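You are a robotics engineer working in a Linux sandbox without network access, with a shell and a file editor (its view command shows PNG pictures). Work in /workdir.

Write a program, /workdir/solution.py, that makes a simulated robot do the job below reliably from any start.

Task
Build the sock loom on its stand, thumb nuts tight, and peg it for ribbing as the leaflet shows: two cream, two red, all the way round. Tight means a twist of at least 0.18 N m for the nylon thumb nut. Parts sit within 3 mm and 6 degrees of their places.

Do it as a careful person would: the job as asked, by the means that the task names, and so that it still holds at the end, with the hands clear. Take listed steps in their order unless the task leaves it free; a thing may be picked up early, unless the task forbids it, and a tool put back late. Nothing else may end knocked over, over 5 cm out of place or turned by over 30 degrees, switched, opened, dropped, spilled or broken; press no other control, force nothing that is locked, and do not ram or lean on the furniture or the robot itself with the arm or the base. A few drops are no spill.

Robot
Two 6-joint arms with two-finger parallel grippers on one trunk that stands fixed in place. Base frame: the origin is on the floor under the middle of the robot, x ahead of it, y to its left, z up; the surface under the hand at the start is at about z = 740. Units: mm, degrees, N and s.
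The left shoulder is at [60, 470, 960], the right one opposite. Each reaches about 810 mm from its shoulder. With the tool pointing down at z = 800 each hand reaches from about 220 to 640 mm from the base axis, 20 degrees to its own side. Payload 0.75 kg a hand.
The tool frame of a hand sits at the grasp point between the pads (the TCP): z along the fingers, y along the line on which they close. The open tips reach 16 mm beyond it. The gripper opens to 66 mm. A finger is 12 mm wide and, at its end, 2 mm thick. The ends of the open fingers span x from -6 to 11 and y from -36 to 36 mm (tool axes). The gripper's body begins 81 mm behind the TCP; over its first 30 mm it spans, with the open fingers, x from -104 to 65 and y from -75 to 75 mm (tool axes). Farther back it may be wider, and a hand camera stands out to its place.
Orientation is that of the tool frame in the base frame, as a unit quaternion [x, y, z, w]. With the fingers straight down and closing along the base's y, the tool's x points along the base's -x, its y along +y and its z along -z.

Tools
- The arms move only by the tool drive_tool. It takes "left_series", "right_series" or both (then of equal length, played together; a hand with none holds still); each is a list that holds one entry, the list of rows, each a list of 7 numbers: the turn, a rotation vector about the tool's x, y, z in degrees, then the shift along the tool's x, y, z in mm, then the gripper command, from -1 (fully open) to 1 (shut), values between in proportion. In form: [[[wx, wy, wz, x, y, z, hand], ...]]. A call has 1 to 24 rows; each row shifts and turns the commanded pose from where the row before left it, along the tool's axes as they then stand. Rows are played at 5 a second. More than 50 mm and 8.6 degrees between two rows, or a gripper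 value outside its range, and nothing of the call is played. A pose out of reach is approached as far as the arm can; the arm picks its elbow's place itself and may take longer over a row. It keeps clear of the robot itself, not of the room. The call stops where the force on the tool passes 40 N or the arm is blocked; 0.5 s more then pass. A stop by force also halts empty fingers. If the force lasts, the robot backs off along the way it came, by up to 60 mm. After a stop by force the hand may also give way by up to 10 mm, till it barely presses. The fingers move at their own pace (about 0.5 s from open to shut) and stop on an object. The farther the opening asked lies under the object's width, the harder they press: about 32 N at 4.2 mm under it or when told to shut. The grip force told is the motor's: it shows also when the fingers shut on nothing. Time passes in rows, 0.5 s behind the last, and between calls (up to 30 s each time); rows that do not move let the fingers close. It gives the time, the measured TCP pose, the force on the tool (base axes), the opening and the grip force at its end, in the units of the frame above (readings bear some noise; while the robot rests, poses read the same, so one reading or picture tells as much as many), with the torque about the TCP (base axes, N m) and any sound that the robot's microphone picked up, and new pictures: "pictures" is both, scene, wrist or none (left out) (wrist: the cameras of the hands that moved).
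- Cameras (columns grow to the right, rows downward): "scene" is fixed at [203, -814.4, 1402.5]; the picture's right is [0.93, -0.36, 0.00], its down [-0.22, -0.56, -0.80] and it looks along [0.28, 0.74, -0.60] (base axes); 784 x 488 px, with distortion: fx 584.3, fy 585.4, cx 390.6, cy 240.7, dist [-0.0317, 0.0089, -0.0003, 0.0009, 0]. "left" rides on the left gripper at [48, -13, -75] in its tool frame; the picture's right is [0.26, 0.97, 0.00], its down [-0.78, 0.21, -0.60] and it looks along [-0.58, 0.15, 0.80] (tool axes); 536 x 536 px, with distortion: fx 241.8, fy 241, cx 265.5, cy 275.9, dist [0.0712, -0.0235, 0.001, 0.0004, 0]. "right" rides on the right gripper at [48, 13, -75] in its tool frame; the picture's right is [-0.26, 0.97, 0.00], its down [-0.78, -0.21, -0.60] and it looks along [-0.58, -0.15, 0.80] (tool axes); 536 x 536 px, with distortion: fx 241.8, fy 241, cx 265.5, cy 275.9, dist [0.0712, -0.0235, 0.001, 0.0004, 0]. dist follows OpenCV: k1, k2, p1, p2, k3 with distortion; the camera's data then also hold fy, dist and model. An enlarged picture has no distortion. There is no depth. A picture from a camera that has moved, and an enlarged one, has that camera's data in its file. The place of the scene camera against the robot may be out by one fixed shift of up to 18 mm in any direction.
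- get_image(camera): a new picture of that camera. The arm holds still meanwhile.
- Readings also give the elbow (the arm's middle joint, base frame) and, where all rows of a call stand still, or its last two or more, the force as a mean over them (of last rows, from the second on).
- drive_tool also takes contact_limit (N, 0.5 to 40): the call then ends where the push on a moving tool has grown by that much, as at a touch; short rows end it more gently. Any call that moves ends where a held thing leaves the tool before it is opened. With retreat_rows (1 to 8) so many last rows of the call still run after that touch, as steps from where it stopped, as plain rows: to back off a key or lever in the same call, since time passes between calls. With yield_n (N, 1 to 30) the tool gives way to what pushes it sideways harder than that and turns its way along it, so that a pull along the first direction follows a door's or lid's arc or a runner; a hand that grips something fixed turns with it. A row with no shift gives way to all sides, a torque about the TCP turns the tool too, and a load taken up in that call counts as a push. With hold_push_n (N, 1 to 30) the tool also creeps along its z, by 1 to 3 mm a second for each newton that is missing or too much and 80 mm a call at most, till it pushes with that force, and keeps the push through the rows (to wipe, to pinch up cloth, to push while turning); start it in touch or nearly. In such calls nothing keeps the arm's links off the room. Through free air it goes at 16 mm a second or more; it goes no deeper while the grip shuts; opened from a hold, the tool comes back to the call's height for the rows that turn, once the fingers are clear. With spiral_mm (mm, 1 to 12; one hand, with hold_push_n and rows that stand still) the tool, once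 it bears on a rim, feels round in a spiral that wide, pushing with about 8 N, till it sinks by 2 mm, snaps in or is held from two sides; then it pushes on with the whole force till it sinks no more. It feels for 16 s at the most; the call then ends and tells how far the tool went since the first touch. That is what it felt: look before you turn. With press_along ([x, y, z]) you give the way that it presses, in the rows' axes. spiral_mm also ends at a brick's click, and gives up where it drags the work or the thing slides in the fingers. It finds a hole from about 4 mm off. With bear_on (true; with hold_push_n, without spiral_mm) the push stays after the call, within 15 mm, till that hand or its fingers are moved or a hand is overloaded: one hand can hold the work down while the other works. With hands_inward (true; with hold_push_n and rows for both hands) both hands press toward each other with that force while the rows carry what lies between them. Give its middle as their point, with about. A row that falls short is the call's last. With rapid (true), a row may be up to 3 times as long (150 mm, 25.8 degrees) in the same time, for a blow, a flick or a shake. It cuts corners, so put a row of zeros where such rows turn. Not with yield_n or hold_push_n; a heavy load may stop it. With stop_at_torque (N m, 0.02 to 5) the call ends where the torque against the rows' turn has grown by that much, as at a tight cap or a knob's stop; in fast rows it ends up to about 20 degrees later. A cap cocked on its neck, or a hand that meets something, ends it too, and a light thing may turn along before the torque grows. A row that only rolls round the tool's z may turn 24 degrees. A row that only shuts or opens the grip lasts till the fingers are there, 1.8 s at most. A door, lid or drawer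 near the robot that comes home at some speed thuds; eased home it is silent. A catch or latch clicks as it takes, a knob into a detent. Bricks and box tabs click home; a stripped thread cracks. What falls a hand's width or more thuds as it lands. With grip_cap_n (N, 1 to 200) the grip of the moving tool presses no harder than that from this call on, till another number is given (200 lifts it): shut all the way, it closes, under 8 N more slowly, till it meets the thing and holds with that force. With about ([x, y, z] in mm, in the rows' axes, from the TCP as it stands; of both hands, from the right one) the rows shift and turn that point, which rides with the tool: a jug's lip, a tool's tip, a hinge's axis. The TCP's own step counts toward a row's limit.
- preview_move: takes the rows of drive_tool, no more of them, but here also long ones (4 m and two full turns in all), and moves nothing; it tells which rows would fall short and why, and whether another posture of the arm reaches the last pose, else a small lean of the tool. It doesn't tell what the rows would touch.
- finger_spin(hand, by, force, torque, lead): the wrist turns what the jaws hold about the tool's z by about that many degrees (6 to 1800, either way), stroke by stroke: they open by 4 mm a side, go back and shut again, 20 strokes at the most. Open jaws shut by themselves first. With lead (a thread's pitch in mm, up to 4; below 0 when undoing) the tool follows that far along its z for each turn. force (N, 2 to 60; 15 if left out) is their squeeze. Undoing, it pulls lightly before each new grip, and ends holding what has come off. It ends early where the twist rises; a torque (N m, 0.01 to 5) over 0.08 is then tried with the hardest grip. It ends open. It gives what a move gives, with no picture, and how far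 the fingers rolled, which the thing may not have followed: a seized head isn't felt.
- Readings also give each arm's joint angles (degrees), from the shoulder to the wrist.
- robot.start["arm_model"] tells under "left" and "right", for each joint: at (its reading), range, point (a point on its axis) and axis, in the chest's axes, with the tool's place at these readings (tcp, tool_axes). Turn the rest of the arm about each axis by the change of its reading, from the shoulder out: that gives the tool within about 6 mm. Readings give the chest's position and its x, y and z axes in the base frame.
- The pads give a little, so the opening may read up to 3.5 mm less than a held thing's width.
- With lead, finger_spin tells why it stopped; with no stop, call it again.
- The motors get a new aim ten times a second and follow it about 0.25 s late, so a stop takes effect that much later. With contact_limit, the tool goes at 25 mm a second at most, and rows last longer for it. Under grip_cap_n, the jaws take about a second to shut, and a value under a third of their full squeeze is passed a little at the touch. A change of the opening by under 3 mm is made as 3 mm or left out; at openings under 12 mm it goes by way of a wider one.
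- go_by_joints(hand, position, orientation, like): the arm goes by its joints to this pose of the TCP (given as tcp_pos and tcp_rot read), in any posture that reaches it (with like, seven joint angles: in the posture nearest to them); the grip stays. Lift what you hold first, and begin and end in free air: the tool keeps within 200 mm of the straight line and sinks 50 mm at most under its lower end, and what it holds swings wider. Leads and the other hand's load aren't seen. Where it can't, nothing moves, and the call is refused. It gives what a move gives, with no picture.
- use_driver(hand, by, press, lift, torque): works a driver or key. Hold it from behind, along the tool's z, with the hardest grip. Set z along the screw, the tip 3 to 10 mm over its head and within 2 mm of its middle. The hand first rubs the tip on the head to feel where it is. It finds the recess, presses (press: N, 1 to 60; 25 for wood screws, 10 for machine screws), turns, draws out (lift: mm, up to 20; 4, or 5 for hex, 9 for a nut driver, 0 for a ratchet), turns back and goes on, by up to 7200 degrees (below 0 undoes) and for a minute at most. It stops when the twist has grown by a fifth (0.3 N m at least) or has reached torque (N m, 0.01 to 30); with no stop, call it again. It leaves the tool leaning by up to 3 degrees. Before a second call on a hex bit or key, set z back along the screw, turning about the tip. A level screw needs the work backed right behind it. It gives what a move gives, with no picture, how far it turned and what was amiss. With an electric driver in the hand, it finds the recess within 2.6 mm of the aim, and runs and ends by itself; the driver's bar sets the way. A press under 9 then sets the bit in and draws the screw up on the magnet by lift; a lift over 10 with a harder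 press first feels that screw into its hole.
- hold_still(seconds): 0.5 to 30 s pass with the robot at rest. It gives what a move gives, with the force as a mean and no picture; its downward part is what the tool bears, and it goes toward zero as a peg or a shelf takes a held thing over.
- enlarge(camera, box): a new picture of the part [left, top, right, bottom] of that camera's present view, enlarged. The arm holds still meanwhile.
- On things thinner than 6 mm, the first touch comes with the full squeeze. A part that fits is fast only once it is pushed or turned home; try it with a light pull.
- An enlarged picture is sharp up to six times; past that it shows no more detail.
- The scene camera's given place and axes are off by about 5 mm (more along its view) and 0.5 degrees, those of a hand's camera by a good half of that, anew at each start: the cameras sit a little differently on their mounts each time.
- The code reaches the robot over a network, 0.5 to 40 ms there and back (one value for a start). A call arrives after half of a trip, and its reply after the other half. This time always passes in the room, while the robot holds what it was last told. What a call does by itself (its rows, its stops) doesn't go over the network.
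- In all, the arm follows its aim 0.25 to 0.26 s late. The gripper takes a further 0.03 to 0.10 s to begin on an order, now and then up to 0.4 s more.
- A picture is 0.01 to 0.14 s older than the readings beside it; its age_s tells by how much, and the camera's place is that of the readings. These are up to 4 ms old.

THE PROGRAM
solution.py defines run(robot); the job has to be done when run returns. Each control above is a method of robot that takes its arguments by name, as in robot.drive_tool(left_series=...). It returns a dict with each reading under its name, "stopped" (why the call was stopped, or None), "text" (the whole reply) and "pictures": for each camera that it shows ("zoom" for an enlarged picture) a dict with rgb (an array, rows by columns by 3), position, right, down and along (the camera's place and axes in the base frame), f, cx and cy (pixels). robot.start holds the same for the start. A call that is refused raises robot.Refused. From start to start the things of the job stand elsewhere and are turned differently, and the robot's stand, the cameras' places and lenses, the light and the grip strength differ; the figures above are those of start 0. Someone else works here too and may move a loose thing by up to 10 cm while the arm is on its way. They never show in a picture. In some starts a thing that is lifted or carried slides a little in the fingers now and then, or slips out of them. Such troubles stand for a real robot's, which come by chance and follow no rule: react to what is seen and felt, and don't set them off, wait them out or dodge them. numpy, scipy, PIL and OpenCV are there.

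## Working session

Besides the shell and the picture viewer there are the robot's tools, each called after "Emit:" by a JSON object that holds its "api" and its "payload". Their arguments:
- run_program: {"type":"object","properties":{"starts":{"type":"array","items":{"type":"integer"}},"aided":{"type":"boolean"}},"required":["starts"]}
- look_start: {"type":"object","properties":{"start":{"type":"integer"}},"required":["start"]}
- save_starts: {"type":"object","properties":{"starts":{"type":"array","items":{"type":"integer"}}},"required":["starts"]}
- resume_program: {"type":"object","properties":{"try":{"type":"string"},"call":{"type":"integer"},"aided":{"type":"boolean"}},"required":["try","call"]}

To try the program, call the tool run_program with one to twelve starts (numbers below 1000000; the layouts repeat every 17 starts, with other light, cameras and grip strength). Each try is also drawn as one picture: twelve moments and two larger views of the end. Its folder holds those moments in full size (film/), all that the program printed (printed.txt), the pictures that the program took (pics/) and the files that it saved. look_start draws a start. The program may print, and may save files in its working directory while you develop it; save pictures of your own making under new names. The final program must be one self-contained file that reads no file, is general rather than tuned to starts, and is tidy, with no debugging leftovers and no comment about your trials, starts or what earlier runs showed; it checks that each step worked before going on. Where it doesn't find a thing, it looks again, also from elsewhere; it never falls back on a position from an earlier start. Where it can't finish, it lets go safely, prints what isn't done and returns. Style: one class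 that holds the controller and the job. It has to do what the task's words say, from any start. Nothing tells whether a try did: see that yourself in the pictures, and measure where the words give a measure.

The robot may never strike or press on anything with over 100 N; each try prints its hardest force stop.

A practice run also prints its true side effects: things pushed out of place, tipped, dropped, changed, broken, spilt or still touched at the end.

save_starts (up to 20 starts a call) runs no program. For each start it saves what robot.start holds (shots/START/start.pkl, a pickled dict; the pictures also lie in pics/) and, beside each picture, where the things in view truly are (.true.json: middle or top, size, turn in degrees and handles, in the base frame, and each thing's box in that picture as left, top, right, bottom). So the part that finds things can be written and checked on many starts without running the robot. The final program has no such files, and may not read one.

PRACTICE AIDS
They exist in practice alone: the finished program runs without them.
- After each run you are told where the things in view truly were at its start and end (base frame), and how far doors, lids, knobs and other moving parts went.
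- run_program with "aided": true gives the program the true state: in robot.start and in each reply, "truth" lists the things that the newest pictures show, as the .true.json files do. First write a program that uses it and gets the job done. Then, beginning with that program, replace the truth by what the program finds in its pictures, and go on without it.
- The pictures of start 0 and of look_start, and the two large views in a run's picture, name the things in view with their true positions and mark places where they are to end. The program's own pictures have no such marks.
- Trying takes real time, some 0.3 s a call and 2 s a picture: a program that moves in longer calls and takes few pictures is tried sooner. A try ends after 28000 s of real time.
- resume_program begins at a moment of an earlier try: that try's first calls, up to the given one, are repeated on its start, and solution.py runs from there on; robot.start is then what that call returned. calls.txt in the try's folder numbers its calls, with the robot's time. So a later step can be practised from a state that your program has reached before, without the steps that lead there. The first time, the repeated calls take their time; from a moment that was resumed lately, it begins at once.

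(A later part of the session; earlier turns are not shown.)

```bash
cd /workdir; ls src dev; wc -l src/*.py; cat src/l_job.py
```

```text
dev:
a1.py
a10.py
a11.py
a12.py
a2.py
a3.py
a4.py
a5.py
a6.py
a7.py
a8.py
a9.py
b1.py
b10.py
b11.py
b12.py
b13.py
b14.py
b15.py
b2.py
b3.py
b4.py
b5.py
b6.py
b7.py
b8.py
b9.py
c1.py
c2.py
c3.py
c4.py
c5.py
c6.py
c7.py
c8.py
c9.py
d1.py
d2.py
d3.py
d4.py
d5.py
d6.py
d7.py
d8.py
e1.py
e2.py
e3.py
e4.py
explib.py
f1.py
f2.py
f3.py
f4.py
f5.py
f6.py
f7.py
f8.py
f9.py
fake.py
g1.py
g10.py
g2.py
g3.py
g4.py
g5.py
g6.py
g7.py
g8.py
g9.py
h.py
h1.py
h2.py
h3.py
h4.py
h5.py
h6.py
h7.py
h8.py
h9.py
i1.py
i2.py
j1.py
j2.py
j3.py
j4.py
j5.py
j6.py
j7.py
j8.py
j9.py
k1.py
k2.py
k3.py
k4.py
k5.py
k6.py
kin.py
m.py
mk.sh
mont.py
montage.py
sf.py
st.py
sum.py
t1.py
tr.py
tr2.py
truth.py
vis.py
x1.py
x2.py
x3.py
x4.py
x5.py
x6.py
xl.py

src:
a_head.py
b_shapes.py
c_see.py
d_find.py
e_plan.py
k_class.py
l_job.py
y_run.py
z_dev.py
  137 src/a_head.py
  120 src/b_shapes.py
  170 src/c_see.py
  312 src/d_find.py
  139 src/e_plan.py
  434 src/k_class.py
  328 src/l_job.py
    4 src/y_run.py
  106 src/z_dev.py
 1750 total
    def sight(self, hand, seat):
        """Measures the held part and its seat in one picture."""
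        view = self.look_at(hand, [self.carried_part(hand), seat], 30)
        self.measure_held(hand, view)
        hiding = [self.carried_part(hand)]
        if seat.in_loom:
            self.measure_loom(view, seat, hiding)
        elif seat.hosts:
            seen = locate(self.holder, [view], hiding + self.things(but=[self.holder]), (4, 4, 3, 0.5, 0.5, 2))
            if seen.share < 0.6:
                raise Trouble("the peg holder is not where it was")
            self.holder.pose, seat.pose = seen.pose, levelled(seen.pose @ seat.place)
        return view

    def take_aim(self, hand, seat):
        """Hovers over the seat and sights it, also from aside where the held part hides too much of the loom."""
        self.reach(hand, self.over_seat(seat, HOVER))
        view, clear = self.sight(hand, seat), self.clearance(hand)

        def telling(step):
            pose = shift(*step) @ self.tool(hand)
            if any(step) and not (np.isfinite(posture_cost(hand, pose)) and clear(pose)):
                return -np.inf
            hiding = [make_part(self.held.shape, pose @ self.held.pose)]
            return self.telling(altered(view, camera=pose @ self.mount[hand]), hiding) - 0.3 * np.linalg.norm(step)

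        if seat.in_loom and telling((0, 0, 0)) < 85:
            aside = max(product(range(-80, 81, 40), range(-80, 81, 40), (0, 40)), key=telling)
            self.reach(hand, shift(*aside) @ self.tool(hand))
            self.sight(hand, seat)
            self.reach(hand, self.over_seat(seat, HOVER))

    # ------------------------------------------------------------ taking and leaving

    def carried_part(self, hand):
        return make_part(self.held.shape, self.tool(hand) @ self.held.pose)

    def over_seat(self, seat, height):
        """The tool's pose that holds the part that high over the seat."""
        return shift(z=height) @ seat.pose @ inv(self.held.pose)

    def off_seat(self, hand, seat):
        """How far beside the seat the held part is, and how high over it."""
        x, y, z = (self.carried_part(hand).pose - seat.pose)[:3, 3]
        return np.hypot(x, y), z

    def settle(self, hand, pose, within=1.5):
        """Slides to the pose, and again while the tool is still off it; gives by how much it is."""
        for _ in range(3):
            self.slide(hand, pose, 6)
            miss = np.linalg.norm((self.tool(hand) - pose)[:3, 3])
            if miss < within:
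                break
        return miss

    def approach(self, move):
        """Finds the part again from close by; tells whether it still rests as the move was planned for."""
        hand, part, planned = move.hand, move.part, move.part.pose
        self.reach(hand, shift(z=HOVER) @ planned @ move.take)
        self.set_opening(hand, OPEN)
        for _ in range(2):
            view, others = self.look_at(hand, [part], 20), self.things(but=[part])
            pose, merit = recognise(part, view, others)
            red = part.shape is PEG and colour_share(make_part(PEG, pose, "red"), [view], others) > 0.5
            if merit > 0.7 and red == (part.colour == "red"):
                part.pose, change = pose, change_between(planned, pose)
                return np.linalg.norm(change[:3]) < 6 and np.linalg.norm(change[3:]) < 8
            self.slide(hand, self.tool(hand) @ shift(15, 0, -10))
        raise Trouble(f"the {part.shape.name} is not where it was")

    def take(self, move):
        """Grips the part and lifts it; a long one is checked for hanging askew before it is carried off."""
        hand, shape, goal = move.hand, move.part.shape, move.part.pose @ move.take
        self.opening[hand] = shape.opening
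        self.slide(hand, shift(z=40) @ goal)
        if self.settle(hand, shift(z=22) @ goal, 3) > 5 or self.settle(hand, goal) > 5:
            raise Trouble(f"the fingers don't get to the {shape.name}")
        self.set_opening(hand, 0)
        if not -6 < self.readings[hand + "_width"] - shape.width < (7 if slanted(move.take) else 1.5):
            raise Trouble(f"the fingers missed the {shape.name}")
        self.loose = [part for part in self.loose if part is not move.part]
        self.held = SimpleNamespace(shape=shape, pose=inv(move.leave), grip=move.leave,
                                    origin=goal @ inv(move.leave), views=[])
        self.rise(hand)
        if shape.profile is None and not slanted(move.take):
            self.measure_held(hand, self.look_at(hand, [self.carried_part(hand)], 30))

    def lower_into(self, hand, seat):
        """Lowers the held part into the seat; where it lands on the rim, lifts it and aims anew."""
        entry, past_rim = seat.shape.entry, seat.shape.past_rim
        for attempt in range(12):
            if attempt in (4, 8):
                self.rise(hand, HOVER - entry)
                self.take_aim(hand, seat)
            self.slide(hand, self.over_seat(seat, entry + 8))
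            self.sight(hand, seat)
            aside = shift(*turn(2, 137 * attempt)[:2, 0] * (attempt % 4 > 1))
            self.settle(hand, aside @ self.over_seat(seat, entry + 4), 1.0)
            self.slide(hand, aside @ self.over_seat(seat, past_rim - 3), 3, learn=0)
            if self.start_nut(hand, seat) if seat.shape is NUT else self.push_home(hand, seat):
                return
        raise Trouble(f"the {seat.shape.name} does not go in")

    def start_nut(self, hand, seat):
        """Gives the held nut its first turn; tells whether it is on the stud."""
        self.swing(hand, shift(z=NUT.past_rim - 2.5) @ seat.pose, inv(self.held.pose), 0, 60)
        self.sight(hand, seat)
        beside, height = self.off_seat(hand, seat)
        return beside < 1.5 and height < NUT.entry

    def push_home(self, hand, seat):
        """Pushes the held part down if it is past the rim; tells whether it is, and didn't skid off."""
        if self.off_seat(hand, seat)[1] > seat.shape.past_rim:
            return False
        for beyond in (4, 9, 16):
            self.slide(hand, self.over_seat(seat, -beyond), 5, learn=0)
            beside, height = self.off_seat(hand, seat)
            if beside > 5 and height > 6:
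                return False
            if height < 1.2:
                break
        return True

    def let_go(self, hand):
        """Takes the push off what is held, opens the fingers a little and lifts them clear."""
        self.held = None
        self.adrift.add(hand)
        self.follow(hand, [self.joints(hand)], learn=0)
        if self.opening[hand] == 0:
            self.set_opening(hand, min(self.readings[hand + "_width"] + 11, OPEN))
        self.rise(hand)

    def confirm(self, hand, seat):
        """Checks that the part sits in its seat; one that sits askew counts as loose again."""
        self.set_opening(hand, OPEN)
        view = self.look_at(hand, [seat], 30)
        self.measure_loom(view, seat, [seat])
        seat.filled = True
        seen = self.inspect(seat, [view])
        if not seat.filled:
            if seen.share < 0.75 or seat.shape is NUT:
                raise Trouble(f"the {seat.shape.name} is not in its seat")
            self.loose.append(make_part(seat.shape, seen.pose, seat.colour))

    def put(self, hand, seat):
        """Brings the held part to a seat of the loom or to a rest, and leaves it there."""
        if slanted(self.held.grip):
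            self.reach(hand, self.over_seat(seat, HOVER))
        else:
            self.take_aim(hand, seat)
        if seat.in_loom or seat.hosts:
            self.lower_into(hand, seat)
        else:
            self.slide(hand, self.over_seat(seat, 10))
            self.slide(hand, self.over_seat(seat, -2), 4, learn=0)
        seat.turned = 0
        self.let_go(hand)

    # ------------------------------------------------------------ the nuts

    def swing(self, hand, pose, hold, start, end, learn=0.0):
        """Turns the tool clockwise about a nut at that pose, from one angle to the other; gives the twist then felt."""
        angles = np.linspace(start, end, 2 + int(abs(end - start) / 7.5))[1:]
        self.follow(hand, backward(hand, pose @ turn(2, -angles) @ hold), learn)
        return self.readings[hand + "_torque"][2]

    def watch_nut(self, hand, seat, nut):
        """Finds a nut on its stud again, and with it the loom; one that is upside down counts as loose again."""
        view, others = self.look_at(hand, [nut], 10), nearby(self.things(but=[seat]), seat.pose, 250)
        seen = locate(nut, [view], others, (3, 3, 3, 0.3, 0.3, 0))
        flipped = other_way_up(seen.pose, view, others)
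        if flipped.share > max(seen.share + 0.06, 0.78):
            seat.filled = False
            self.loose.append(make_part(NUT, flipped.pose, seat.colour))
        elif seen.share < 0.6:
            raise Trouble("a nut is not on its stud")
        x, y, z = (seen.pose - seat.pose)[:3, 3]
        self.place_loom(shift(x, y) @ self.stand.pose)
        nut.pose = shift(z=np.clip(z, -2, NUT.entry)) @ seat.pose

    def tighten(self, seat):
        """Runs a nut down its stud, stroke by stroke and in ever smaller steps, till it holds against the twist."""
        cost = grip_costs(NUT, seat.pose, self.maps_without([seat]))
        lengths = stroke_lengths(cost)
        best = np.unravel_index((lengths - 6 * np.minimum(cost, 99)).argmax(), cost.shape)
        hand, hold, length = list(SIDE)[best[0]], NUT.spins[best[2]] @ NUT.grips[best[1]], lengths[best]
        if length < 30:
            raise Trouble("there is no room to turn a nut")
        self.opening[hand] = NUT.opening
        self.reach(hand, shift(z=HOVER) @ seat.pose @ hold)
        nut = make_part(NUT, shift(z=4) @ seat.pose)
        self.slide(hand, shift(z=24) @ nut.pose @ hold)
        first, seen_at, twists, firm = seat.turned, -360, [RUNNING_TWIST] * 5, False
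        while not firm:
            if seat.turned - first > 9 * 360:
                raise Trouble("a nut does not get tight")
            if seat.turned - seen_at > 250:
                self.watch_nut(hand, seat, nut)
                seen_at = seat.turned
                if not seat.filled:
                    return self.let_go(hand)
            self.settle(hand, nut.pose @ hold)
            self.set_opening(hand, 0)
            if abs(self.readings[hand + "_width"] - NUT.width + 1) > 3.5:
                raise Trouble("the fingers missed a nut")
            angle = 0
            while angle < length and not firm:
                running = min(np.median(twists), MOST_RUNNING_TWIST)
                step = min(6 if max(twists[-2:]) - running > SNUG_TWIST else 22, length - angle)
                nut.pose = shift(z=-PITCH * step / 360) @ nut.pose
                twists.append(self.swing(hand, nut.pose, hold, angle, angle + step))
                angle, seat.turned = angle + step, seat.turned + step
                firm = twists[-1] - running > TIGHT_TWIST and twists[-2] - running > SNUG_TWIST
            self.set_opening(hand, NUT.opening)
            if not firm:
                self.swing(hand, nut.pose, hold, angle, 0, learn=0.5)
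        if seat.turned < 4 * 360 and nut.pose[2, 3] - seat.pose[2, 3] > 3:
            raise Trouble("a nut jams before it is down")
        seat.tight = True
        self.let_go(hand)
        self.confirm(hand, seat)

    # ------------------------------------------------------------ the job

    def maps_without(self, parts):
        return swollen(height_map(self.ground, self.things(but=parts)))

    def rests(self, shape):
        """Free places where a part can be put down to be gripped anew."""
        x, y, z = self.stand.pose[:3, 3]
        spots = [(x - 128, aside) for aside in range(-160, 161, 40)]
        spots += [(x + ahead, y + aside) for ahead in (-60, 20) for aside in (-200, 200)]
        ways = [turn(2, angle) @ getattr(shape, "lying", np.eye(4)) for angle in range(0, 360, 45)]
        poses = [shift(*spot, z) @ way for spot in spots for way in ways + [np.eye(4)] * (shape is NUT)]
        heights = height_map(self.ground, self.things())
        uneven = cv2.morphologyEx(heights, cv2.MORPH_GRADIENT, disc(9)) + abs(heights - z) > 4
        free = [SimpleNamespace(shape=shape, pose=pose, in_loom=False, hosts=[], cost=4 * (lean(pose) > 45))
                for pose in poses if not uneven[cells(carried(pose, lattice(*shape.boxes[0])))].any()]
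        if shape is PEG and self.holder:
            holes = [shift(x, y, HOLDER.level - TENON) for x, y, _ in HOLDER.holes]
            free += [SimpleNamespace(shape=PEG, place=place, pose=levelled(self.holder.pose @ place), in_loom=False,
                                     hosts=[self.holder], cost=2)
                     for place in holes if not nearby(self.loose, self.holder.pose @ place, 18)]
        return free

    def choose(self, seats):
        """The first move toward filling one of the seats, the farthest first."""
        shape, colour = seats[0].shape, seats[0].colour
        parts = [part for part in self.loose if part.shape is shape and part.colour == colour]
        if not parts:
            raise Trouble(f"no {shape.name} is to be seen")
        for seat in sorted(seats, key=lambda seat: -seat.place[0, 3]):
            move = first_move(nearby(parts, seat.pose, 12) or parts, seat, self.rests(shape), self.maps_without)
            if np.isfinite(move.cost):
                return move
        raise Trouble(f"no {shape.name} can be brought to its seat")

    def work(self):
        """Does the next piece of the job, in the leaflet's order; tells whether there was one."""
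        for step in self.steps:
            slack = [seat for seat in step if seat.shape is NUT and seat.filled and not seat.tight]
            empty = [seat for seat in step if not seat.filled]
            if slack:
                self.tighten(slack[0])
            elif empty:
                move = self.choose(empty)
                if self.approach(move):
                    self.take(move)
                    self.put(move.hand, move.seat)
                    if move.seat.in_loom:
                        self.confirm(move.hand, move.seat)
                    else:
                        self.loose.append(make_part(move.part.shape, move.seat.pose, move.part.colour))
            if slack or empty:
                return True
        return False

    def back_off(self):
        """Puts back what is still held, and lifts the hand clear."""
        hand = self.busy
        if self.held and self.held.origin is not None and self.readings[hand + "_width"] > 3:
            origin, self.held.origin = self.held.origin, None
            pose = origin @ inv(self.held.pose)
            if not np.isfinite(posture_cost(hand, shift(z=[0, HOVER]) @ pose)).all():
                pose = origin @ self.held.grip
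            if np.linalg.norm((pose - self.tool(hand))[:2, 3]) > 10:
                self.rise(hand)
                self.reach(hand, shift(z=HOVER) @ pose)
            self.slide(hand, pose, 6, learn=0)
        self.let_go(hand)

    def undone(self):
        """What the job still lacks, in words."""
        lacks = [f"a {'red ' * (seat.colour == 'red')}{seat.shape.name} is not {'tight' if seat.filled else 'in place'}"
                 for seat in self.seats() if not seat.filled or (seat.shape is NUT and not seat.tight)]
        return [f"{lack} ({lacks.count(lack)}x)" for lack in dict.fromkeys(lacks)]

    def build(self):
        """Works till a last look over the table finds nothing left to do; after trouble it takes stock anew."""
        moves, troubles, troubled = 0, 0, False
        while moves < MOST_MOVES and troubles < MOST_TROUBLES:
            try:
                if troubled:
                    self.back_off()
                    troubled = False
                if self.area is None:
                    self.calibrate()
                    self.learn_table()
                else:
                    self.take_stock(self.survey_views())
                if not self.undone():
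                    break
                while moves < MOST_MOVES and self.work():
                    moves += 1
            except self.mishaps as trouble:
                print("Trouble:", trouble)
                troubles, troubled = troubles + 1, True
        self.withdraw(troubled)
        print("Not done: " + "; ".join(self.undone()) if self.undone() else "The loom is built and pegged.")

    def withdraw(self, troubled):
        """Lets go and takes both hands out of the way, as far as that can be done."""
        parking = [lambda: self.park(self.busy), *(partial(self.park, hand) for hand in SIDE)]
        for action in [self.back_off] * troubled + parking:
            try:
                action()
            except self.mishaps as trouble:
                print("Trouble:", trouble)
```

```bash
cd /workdir; cat src/a_head.py src/b_shapes.py src/c_see.py
```

```text
"""Builds the sock loom on its stand and pegs it for ribbing.

Lengths are in mm and angles in degrees.  A pose is a 4 x 4 matrix in the base
frame.  A part's own frame sits under its middle, z up, y along its length.
"""
from functools import partial
from itertools import product
from types import SimpleNamespace

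import cv2
import numpy as np
from scipy.optimize import least_squares
from scipy.spatial.transform import Rotation

# ---------------------------------------------------------------- poses


def turn(axis, angle):
    """The pose (or poses) turned about axis 0, 1 or 2."""
    a = np.radians(angle)
    i, j = (axis + 1) % 3, (axis + 2) % 3
    pose = np.zeros(np.shape(a) + (4, 4)) + np.eye(4)
    pose[..., i, i] = pose[..., j, j] = np.cos(a)
    pose[..., j, i], pose[..., i, j] = np.sin(a), -np.sin(a)
    return pose


def shift(x=0.0, y=0.0, z=0.0):
    """The pose (or poses) shifted by x, y and z."""
    step = np.stack(np.broadcast_arrays(x, y, z), -1)
    pose = np.zeros(step.shape[:-1] + (4, 4)) + np.eye(4)
    pose[..., :3, 3] = step
    return pose


def nudged(pose, change):
    """The pose shifted, and turned about its own origin, along the outer axes."""
    new = pose.copy()
    new[:3, :3] = Rotation.from_rotvec(change[3:], degrees=True).as_matrix() @ pose[:3, :3]
    new[:3, 3] += change[:3]
    return new


def change_between(old, new):
    """The shift and the rotation vector that nudge one pose into the other."""
    spin = Rotation.from_matrix(new[..., :3, :3] @ np.swapaxes(old[..., :3, :3], -1, -2))
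    return np.concatenate([new[..., :3, 3] - old[..., :3, 3], spin.as_rotvec(degrees=True)], -1)


def carried(pose, points):
    """Points of a frame, told in the frame outside it."""
    return np.asarray(points, float) @ np.swapaxes(pose[..., :3, :3], -1, -2) + pose[..., None, :3, 3]


def heading(pose):
    return np.degrees(np.arctan2(pose[1, 0], pose[0, 0]))


def lean(pose):
    return np.degrees(np.arccos(np.clip(pose[2, 2], -1, 1)))


def levelled(pose):
    return shift(*pose[:3, 3]) @ turn(2, heading(pose))


inv = np.linalg.inv

# ---------------------------------------------------------------- the arms

SIDE = {"left": -1.0, "right": 1.0}
SHOULDER = {"left": np.array([60.0, 470.0, 960.0]), "right": np.array([60.0, -470.0, 960.0])}
UPPER_ARM, ELBOW_OFFSET, FOREARM, HAND = 300.0, 59.55, 300.0, 199.8
DOWN = turn(1, 180)


def forward(hand, q):
    """The tool's pose and the elbow's place at the joint angles q."""
    q, side = np.moveaxis(q, -1, 0), SIDE[hand]
    elbow = (shift(*SHOULDER[hand]) @ turn(2, side * q[0]) @ turn(1, q[1])
             @ shift(ELBOW_OFFSET, 0, UPPER_ARM))
    wrist = elbow @ turn(1, q[2] - 90) @ shift(FOREARM) @ turn(0, side * q[3]) @ turn(1, q[4])
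    return wrist @ turn(0, side * q[5]) @ shift(HAND) @ turn(1, 90), elbow[..., :3, 3]


def backward(hand, pose):
    """The joint angles for a pose of the tool, NaN where it is out of reach."""
    side, upper = SIDE[hand], np.hypot(UPPER_ARM, ELBOW_OFFSET)
    x, y, z = np.moveaxis(pose[..., :3, 3] - HAND * pose[..., :3, 2] - SHOULDER[hand], -1, 0)
    span, rise = np.sqrt(x * x + y * y + z * z), np.degrees(np.arctan2(z, np.hypot(x, y)))
    with np.errstate(invalid="ignore"):
        above = np.degrees(np.arccos((upper ** 2 + span ** 2 - FOREARM ** 2) / (2 * upper * span)))
        below = np.degrees(np.arccos((FOREARM ** 2 + span ** 2 - upper ** 2) / (2 * FOREARM * span)))
    swing = np.degrees(np.arctan2(y, x))
    pitch = 90 - rise - above - np.degrees(np.arctan2(ELBOW_OFFSET, UPPER_ARM))
    m = turn(1, rise - below) @ turn(2, -swing) @ pose @ turn(1, -90)
    wrist = np.degrees([side * np.arctan2(m[..., 1, 0], -m[..., 2, 0]),
                        np.arccos(np.clip(m[..., 0, 0], -1, 1)),
                        side * np.arctan2(m[..., 0, 1], m[..., 0, 2])])
    return np.stack([side * swing, pitch, below - rise - pitch + 90, *wrist], -1)


def jacobian(hand, q):
    """How the tool shifts and turns for a degree of each joint."""
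    return change_between(forward(hand, q)[0], forward(hand, q + 0.01 * np.eye(6))[0]).T / 0.01


def read_pose(reply, hand):
    pose = shift(*reply[hand + "_tcp_pos"])
    pose[:3, :3] = Rotation.from_quat(reply[hand + "_tcp_rot"]).as_matrix()
    return pose


def read_joints(reply, hand):
    """The joint angles, sharpened by the readings of the tool and the elbow."""
    q = np.array(reply[hand + "_joint angles"], float)[[0, 1, 3, 4, 5, 6]]
    tool, elbow = forward(hand, q)
    weight = np.repeat([17, 28, 17, 33], [3, 3, 3, 6])
    slope = np.vstack([jacobian(hand, q), (forward(hand, q + 0.01 * np.eye(6))[1] - elbow).T / 0.01, np.eye(6)])
    miss = np.r_[change_between(tool, read_pose(reply, hand)), reply[hand + "_elbow"] - elbow, np.zeros(6)]
    return q + np.linalg.lstsq(slope * weight[:, None], miss * weight, rcond=None)[0]


def camera_pose(picture):
    u, _, vt = np.linalg.svd(np.array([picture["right"], picture["down"], picture["along"]], float).T)
    pose = shift(*picture["position"])
    pose[:3, :3] = u @ vt
    return pose


def finger_corners(width):
    """The corners of the two fingers in the tool's frame."""
    levels = ((15.5, -1.2, 9.2, 2.2), (-16, -12.5, 15.5, 15.5), (-55, -30, 30, 23), (-80, -30, 15, 23))
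    one = np.array([(x, width / 2 + u, z) for z, back, front, thick in levels
                    for x in (back, front) for u in (0, thick)])
    return one, one * [1, -1, 1]

# ---------------------------------------------------------------- the parts' shapes

TABLE, MAT = 740.0, 749.0


def line(a, b):
    """Points along an edge, each with the edge's direction."""
    a, b = np.array(a, float), np.array(b, float)
    length = np.linalg.norm(b - a)
    count = max(2, int(length / 2.5))
    return np.c_[a + np.outer((np.arange(count) + 0.5) / count, b - a), np.tile((b - a) / length, (count, 1))]


def ring(x, y, z, radius, count=20):
    a = np.arange(count) * 2 * np.pi / count
    return np.c_[x + radius * np.cos(a), y + radius * np.sin(a), z + 0 * a, -np.sin(a), np.cos(a), 0 * a]


def frame(x, y0, y1, z):
    """The four edges of a level rectangle."""
    corners = [(-x, y0, z), (x, y0, z), (x, y1, z), (-x, y1, z)]
    return np.vstack([line(corners[i - 1], corners[i]) for i in range(4)])


def posts(x, y, z0, z1):
    """The four upright edges at plus and minus x and y."""
    return np.vstack([line((a, b, z0), (a, b, z1)) for a in (-x, x) for b in (-y, y)])


def block(x, y0, y1, z):
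    return (-x, y0, 0), (x, y1, z)


def wooden(name, level, edges, boxes, holes=(), half_turn=True):
    """A part made of boxes; it is sought by its edges and holes at the given level."""
    solids = [np.stack(np.meshgrid(*np.transpose(box)), -1).reshape(-1, 3) for box in boxes]
    return SimpleNamespace(name=name, level=level, edges=np.vstack(edges + [ring(x, y, level, r) for x, y, r in holes]),
                           holes=np.array(holes, float), boxes=np.array(boxes, float), solids=solids, profile=None,
                           half_turn=half_turn)


def turned(name, profile, rims, boxes, lying):
    """A round part given by its (height, radius) profile, the rims that show on it, and its pose when it lies."""
    solid = np.vstack([ring(0, 0, z, radius, 12)[:, :3] for z, radius in profile])
    return SimpleNamespace(name=name, profile=np.array(profile, float), rims=rims, boxes=np.array(boxes, float),
                           solids=[solid], lying=lying)


STAND = wooden(
    "stand", 18,
    [frame(91.7, -114.5, 114.5, 18), frame(91.7, -114.5, 114.5, 0.4), frame(85.6, -103.5, 103.5, 25),
     frame(75.6, 46.7, 92.9, 25), frame(75.6, -92.9, -46.7, 25)],
    [block(91.7, -114.5, 114.5, 18), block(85.6, -46.7, 46.7, 25), block(85.6, 92.9, 103.5, 25),
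     block(85.6, -103.5, -92.9, 25), ((75.6, -103.5, 0), (85.6, 103.5, 25)), ((-85.6, -103.5, 0), (-75.6, 103.5, 25))])
BAR = wooden(
    "cross bar", 29,
    [frame(22, -75, -47.5, 29), frame(22, -24.5, 24.5, 29), frame(22, 47.5, 75, 29), frame(22, -75, 75, 0),
     frame(22, 24.5, 47.5, 10), frame(22, -47.5, -24.5, 10), posts(22, 75, 0, 29), posts(22, 47.5, 10, 29),
     posts(22, 24.5, 10, 29), ring(-6, 36, 39, 2.2, 8), ring(-6, -36, 39, 2.2, 8)],
    [block(22, -75, 75, 10), block(22, -75, -47.5, 29), block(22, -24.5, 24.5, 29), block(22, 47.5, 75, 29),
     ((-9, 33, 0), (-3, 39, 39)), ((-9, -39, 0), (-3, -33, 39))],
    [(12, 12, 4.15), (12, -12, 4.15)], half_turn=False)
RAIL = wooden(
    "rail", 20, [frame(11, -112, 112, 20), frame(11, -112, 112, 0), posts(11, 112, 0, 20)],
    [block(11, -112, 112, 20)], [(0, y, 4.15) for y in (-36, -12, 12, 36)] + [(0, y, 3.7) for y in (-76, 76)])
HOLDER = wooden(
    "peg holder", 20, [frame(38, -110, 110, 20), frame(38, -110, 110, 0), posts(38, 110, 0, 20)],
    [block(38, -110, 110, 20)], [(x, y, 4.3) for x in (-19, 19) for y in range(-90, 91, 36)])
PEG = turned("peg", [(0, 2.9), (1.3, 4), (14, 4), (14, 6), (44, 6), (46, 7), (50, 7), (53, 4.5)], (7,),
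             [((-6, -6, 0), (6, 6, 53))], shift(z=6.5) @ turn(1, 88.2) @ shift(z=-29))
NUT = turned("thumb nut", [(0, 7.5), (5, 7.5), (5, 12.6), (16, 12.5), (16, 3.7), (15.1, 3.25)], (0, 2, 3, 5),
             [((-11, -11, 0), (11, 11, 16))], shift(z=12.8) @ turn(1, 90) @ shift(z=-9))
NUT_FLIPPED = shift(z=16) @ turn(1, 180)
TENON = 14.0


def make_part(shape, pose, colour=None):
    return SimpleNamespace(shape=shape, pose=pose, colour=colour)


def joined(parts):
    """Wooden parts as one shape in the frame of the first."""
    edges, boxes = [], []
    for part in parts:
        local = inv(parts[0].pose) @ part.pose
        edges.append(np.c_[carried(local, part.shape.edges[:, :3]), part.shape.edges[:, 3:] @ local[:3, :3].T])
        boxes += [np.sort(carried(local, box), axis=0) + [[0.4], [-0.4]] for box in part.shape.boxes]
    return wooden("loom", 18, edges, boxes)


def round_outline(shape, eye):
    """The edges that a round part shows to an eye in its own frame."""
    profile, away, bearing = shape.profile, np.hypot(*eye[:2]), np.arctan2(eye[1], eye[0])
    edges = []
    for (z0, r0), (z1, r1) in zip(profile, profile[1:]):
        graze = (r0 + (r1 - r0) * (eye[2] - z0) / (z1 - z0)) / away if z1 - z0 > 2.5 else 1
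        for angle in bearing + np.array([-1, 1]) * np.arccos(graze) if abs(graze) < 1 else ():
            out = np.array([np.cos(angle), np.sin(angle), 0])
            edges.append(line(out * r0 + [0, 0, z0], out * r1 + [0, 0, z1]))
    faces = np.diff(np.vstack([(0, 0), profile, (profile[-1, 0], 0)]), axis=0)
    for i, (z, radius) in enumerate(profile):
        rim = ring(0, 0, z, radius, 28)
        sight = eye - rim[:, :3]
        outward = (sight[:, :2] * rim[:, :2]).sum(1) / radius
        below, above = (outward * rise - sight[:, 2] * widening > 0 for rise, widening in faces[i:i + 2])
        edges.append(rim[below | above if i in shape.rims else below != above])
    edges = np.vstack(edges)
    sight = eye - edges[:, :3]
    sight /= np.linalg.norm(sight, axis=1, keepdims=True)
    ray = edges[:, None, :3] + sight[:, None] * np.arange(0.8, 50, 0.8)[:, None]
    body = np.interp(ray[..., 2], profile[:, 0] + 1e-6 * np.arange(len(profile)), profile[:, 1], left=0, right=0)
    return edges[~(np.hypot(ray[..., 0], ray[..., 1]) < body - 0.15).any(1)]


def screened(points, eye, boxes, swell, nearest=0.0):
    """Which points the boxes hide from the eye; with nearest far below 0, boxes behind them count too."""
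    sight = (eye - points)[:, None] + 1e-9
    a, b = (boxes[:, 0] - swell - points[:, None]) / sight, (boxes[:, 1] + swell - points[:, None]) / sight
    return (np.maximum(a, b).min(2) > np.maximum(np.minimum(a, b).max(2), nearest)).any(1)

# ---------------------------------------------------------------- seeing


def make_view(picture, camera, tool, width):
    """A picture with its camera's pose and masks of what the fingers leave free: beyond them, and between them."""
    view = SimpleNamespace(rgb=picture["rgb"], camera=camera, f=picture["f"],
                           centre=np.array([picture["cx"], picture["cy"]]), outlines_only=False, likeness={})
    view.tone = cv2.GaussianBlur(view.rgb.astype(np.float32) + 25, (0, 0), 0.8)
    view.free = np.zeros(view.rgb.shape[:2], np.uint8)
    view.free[4:-4, 4:-4] = 1
    fingers = [project(view, carried(tool, corners))[0].astype(np.int32) for corners in finger_corners(width)]
    near = fingers[0 if (inv(tool) @ camera)[1, 3] > 0 else 1]
    view.between = cv2.fillConvexPoly(view.free.copy(), cv2.convexHull(near[:8]), 0)
    for hull in map(cv2.convexHull, fingers):
        cv2.fillConvexPoly(view.free, hull, 0)
        cv2.polylines(view.free, [hull], True, 0, int(view.f / 20))
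    return view


def altered(view, **changes):
    return SimpleNamespace(**{**vars(view), **changes})


def against_mat(view):
    """The view reduced to what is green and what is not, in which parts show their outlines only."""
    green = 1 + 0.3 * np.tanh((np.log(view.tone[..., 1] / view.tone[..., 0]) + 0.08) / 0.12)
    return altered(view, tone=np.dstack([green] * 3), outlines_only=True)


def project(view, points):
    """The pixels and the depths of points."""
    seen = (points - view.camera[:3, 3]) @ view.camera[:3, :3]
    depth = np.maximum(seen[..., 2], 5)
    return seen[..., :2] / depth[..., None] * view.f + view.centre, depth


def sample(image, pixels, how=cv2.INTER_LINEAR):
    return cv2.remap(image, pixels.astype(np.float32), None, how)


def shown_points(view, points, pixels, others):
    """Which of the points neither the fingers nor the other parts hide."""
    shown = np.flatnonzero(sample(view.free, pixels[None], cv2.INTER_NEAREST)[0])
    for other in others if len(shown) else ():
        local = carried(inv(other.pose), np.vstack([points[shown], view.camera[:3, 3]]))
        shown = shown[~screened(local[:-1], local[-1], other.shape.boxes, 0.7)]
    return shown


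def visible_edges(view, shape, pose, others):
    """The part's edge points that the view shows: places, pixels, normals and depths."""
    eye = carried(inv(pose), [view.camera[:3, 3]])[0]
    if shape.profile is None:
        edges = shape.edges[~screened(shape.edges[:, :3], eye, shape.boxes, -0.1, -9.0 * view.outlines_only)]
    else:
        edges = round_outline(shape, eye)
    points = carried(pose, edges[:, :3])
    pixels, depth = project(view, points)
    along = project(view, points + 0.1 * edges[:, 3:] @ pose[:3, :3].T)[0] - pixels
    normals = along[:, ::-1] * [-1, 1] / (np.linalg.norm(along, axis=1, keepdims=True) + 1e-9)
    shown = shown_points(view, points, pixels, others)
    return points[shown], pixels[shown], normals[shown], depth[shown]


def edge_offsets(view, pixels, normals, reach):
    """How far along each normal the picture's likeliest edge lies, and its contrast."""
    span = float(reach.max())
    steps = np.arange(-span - 1.5, span + 1.6, 0.5)
    lines = pixels[:, None] + normals[:, None] * steps[:, None]
    beside = (normals[:, ::-1] * [1.5, -1.5])[:, None]
    tone = sum(sample(view.tone, lines + k * beside) for k in (-1, 0, 1)) / 3
    slope, level, steps = tone[:, 2:] - tone[:, :-2], tone[:, 2:-2] + 1e-3, steps[2:-2]
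    before, here, after = (np.linalg.norm(part / level, axis=2)
                           for part in (slope[:, :-2], slope[:, 1:-1], slope[:, 2:]))
    peak = (here >= after) & (here > before) & (abs(steps) <= reach[:, None])
    merit = peak * np.sqrt(np.minimum(here, 0.3)) * np.exp(-(steps / reach[:, None]) ** 2)
    best = np.arange(len(pixels)), merit.argmax(1)
    bend = np.minimum(before[best] - 2 * here[best] + after[best], -1e-9)
    return steps[best[1]] + 0.25 * (before[best] - after[best]) / bend, here[best] * peak[best]


def fit(shape, start, views, doubt, others=(), reaches=(5, 3, 2, 1.2, 0.7), slack=0.001):
    """Lays a part's edges on those of the pictures.

    doubt tells how far the pose may be off, along and about each axis, and slack how far
    each view may be off by itself; reaches tell how far to seek the edges, pass by pass.
    Gives the pose, the share of the edges that were found, their number, and the
    information that the pictures hold on the pose.
    """
    prior = np.diag(1 / np.square([*doubt, *[slack] * 2 * len(views)], dtype=float))
    result = unseen = SimpleNamespace(pose=start, share=0.0, count=0, information=np.zeros((6, 6)))
    slips = np.zeros((len(views), 2))
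    for reach in reaches:
        rows = []
        for view, slip, own in zip(views, slips, np.eye(len(views))):
            points, pixels, normals, depth = visible_edges(view, shape, result.pose, others)
            if len(points):
                scale = view.f / depth[:, None]
                inward = -((pixels - view.centre) * normals).sum(1) / view.f
                pull = np.c_[normals, inward] * scale @ view.camera[:3, :3].T
                twist = np.radians(np.cross(points - result.pose[:3, 3], pull))
                wide = np.clip(reach * scale[:, 0], 2, 40)
                rows.append(np.c_[np.transpose(edge_offsets(view, pixels + slip * scale, normals, wide)), wide, scale,
                                  pull, twist, np.kron(own, normals * scale)])
        if not rows:
            return unseen
        rows = np.vstack(rows)
        (offset, contrast, wide, scale), slope = rows[:, :4].T, rows[:, 4:]
        trust = np.clip(contrast / 0.06, 0, 1) * (contrast > 0.02)
        change, drift = np.zeros(len(prior)), np.r_[change_between(start, result.pose), slips.ravel()]
        for width in (0.6, 0.4, 0.3, 0.25):
            weight = trust / (1 + ((offset - slope @ change) / (width * wide)) ** 2) ** 2
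            information = slope.T @ (slope * weight[:, None])
            change = np.linalg.solve(information + prior, slope.T @ (weight * offset) - prior @ drift)
        found = (abs(offset - slope @ change) < np.maximum(1, 0.3 * scale)) & (contrast > 0.02)
        slips = slips + change[6:].reshape(-1, 2)
        result = SimpleNamespace(pose=nudged(result.pose, change[:6]), share=found.mean(), count=found.sum(),
                                 information=information[:6, :6])
    return result


def plan_view(view, image, area, level, step):
    """A picture as seen from straight above on a level plane, and where it shows that plane."""
    x, y = np.meshgrid(np.arange(area[0], area[1], step), np.arange(area[2], area[3], step))
    pixels = project(view, np.stack([x, y, np.full(x.shape, level)], -1))[0]
    return sample(image, pixels), sample(view.free, pixels, cv2.INTER_NEAREST).astype(np.float32)


def edge_directions(views, area, level, step):
    """The direction of the edges on a level plane, as the cosine and sine of twice its angle."""
    total, count = 0, 0
    for view in views:
        tone, shown = plan_view(view, np.log(view.tone), area, level, step)
        shown = cv2.erode(shown, np.ones((5, 5)))[..., None]
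        gx, gy = cv2.Sobel(tone, -1, 1, 0) / (8 * step), cv2.Sobel(tone, -1, 0, 1) / (8 * step)
        doubled = np.stack([(gx * gx - gy * gy).sum(2), (2 * gx * gy).sum(2)], -1)
        total = total + shown * doubled / ((gx * gx + gy * gy).sum(2, keepdims=True) + 0.06 ** 2)
        count = count + shown
    return total / np.maximum(count, 1)


def peaks(score, count, apart):
    """The best places of a map of scores, some cells apart."""
    score = score.copy()
    for _ in range(count):
        row, column = np.unravel_index(score.argmax(), score.shape)
        yield row, column, score[row, column]
        cv2.circle(score, (int(column), int(row)), int(apart), float(score.min()), -1)


def wooden_candidates(shape, views, area, floor, count, step=1.5, headings=None):
    """Poses in which a wooden part's top outline and holes match the pictures best."""
    field = edge_directions(views, area, floor + shape.level, step)
    top = shape.edges[(shape.edges[:, 2] == shape.level) & (shape.edges[:, 5] == 0)]
    half = int(np.linalg.norm(top[:, :2], axis=1).max() / step) + 3
    if headings is None:
        headings = np.arange(0, 180 if shape.half_turn else 360, 2.0)
    best, best_heading = np.full(field.shape[:2], -1, np.float32), np.zeros(field.shape[:2])
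    for angle in headings:
        spin = turn(2, angle)[:2, :2]
        cells = np.round(top[:, :2] @ spin.T / step).astype(int) + half
        c, s = (top[:, 3:5] @ spin.T).T
        kernel = np.zeros((2 * half + 1, 2 * half + 1, 2), np.float32)
        np.add.at(kernel, (cells[:, 1], cells[:, 0]), np.c_[s * s - c * c, -2 * s * c] / len(top))
        score = sum(cv2.filter2D(field[..., k], -1, kernel[..., k], borderType=cv2.BORDER_CONSTANT) for k in (0, 1))
        best_heading[score > best] = angle
        best = np.maximum(best, score)
    return [(shift(area[0] + column * step, area[2] + row * step, floor) @ turn(2, best_heading[row, column]), score)
            for row, column, score in peaks(best, count, 6 / step)]
```

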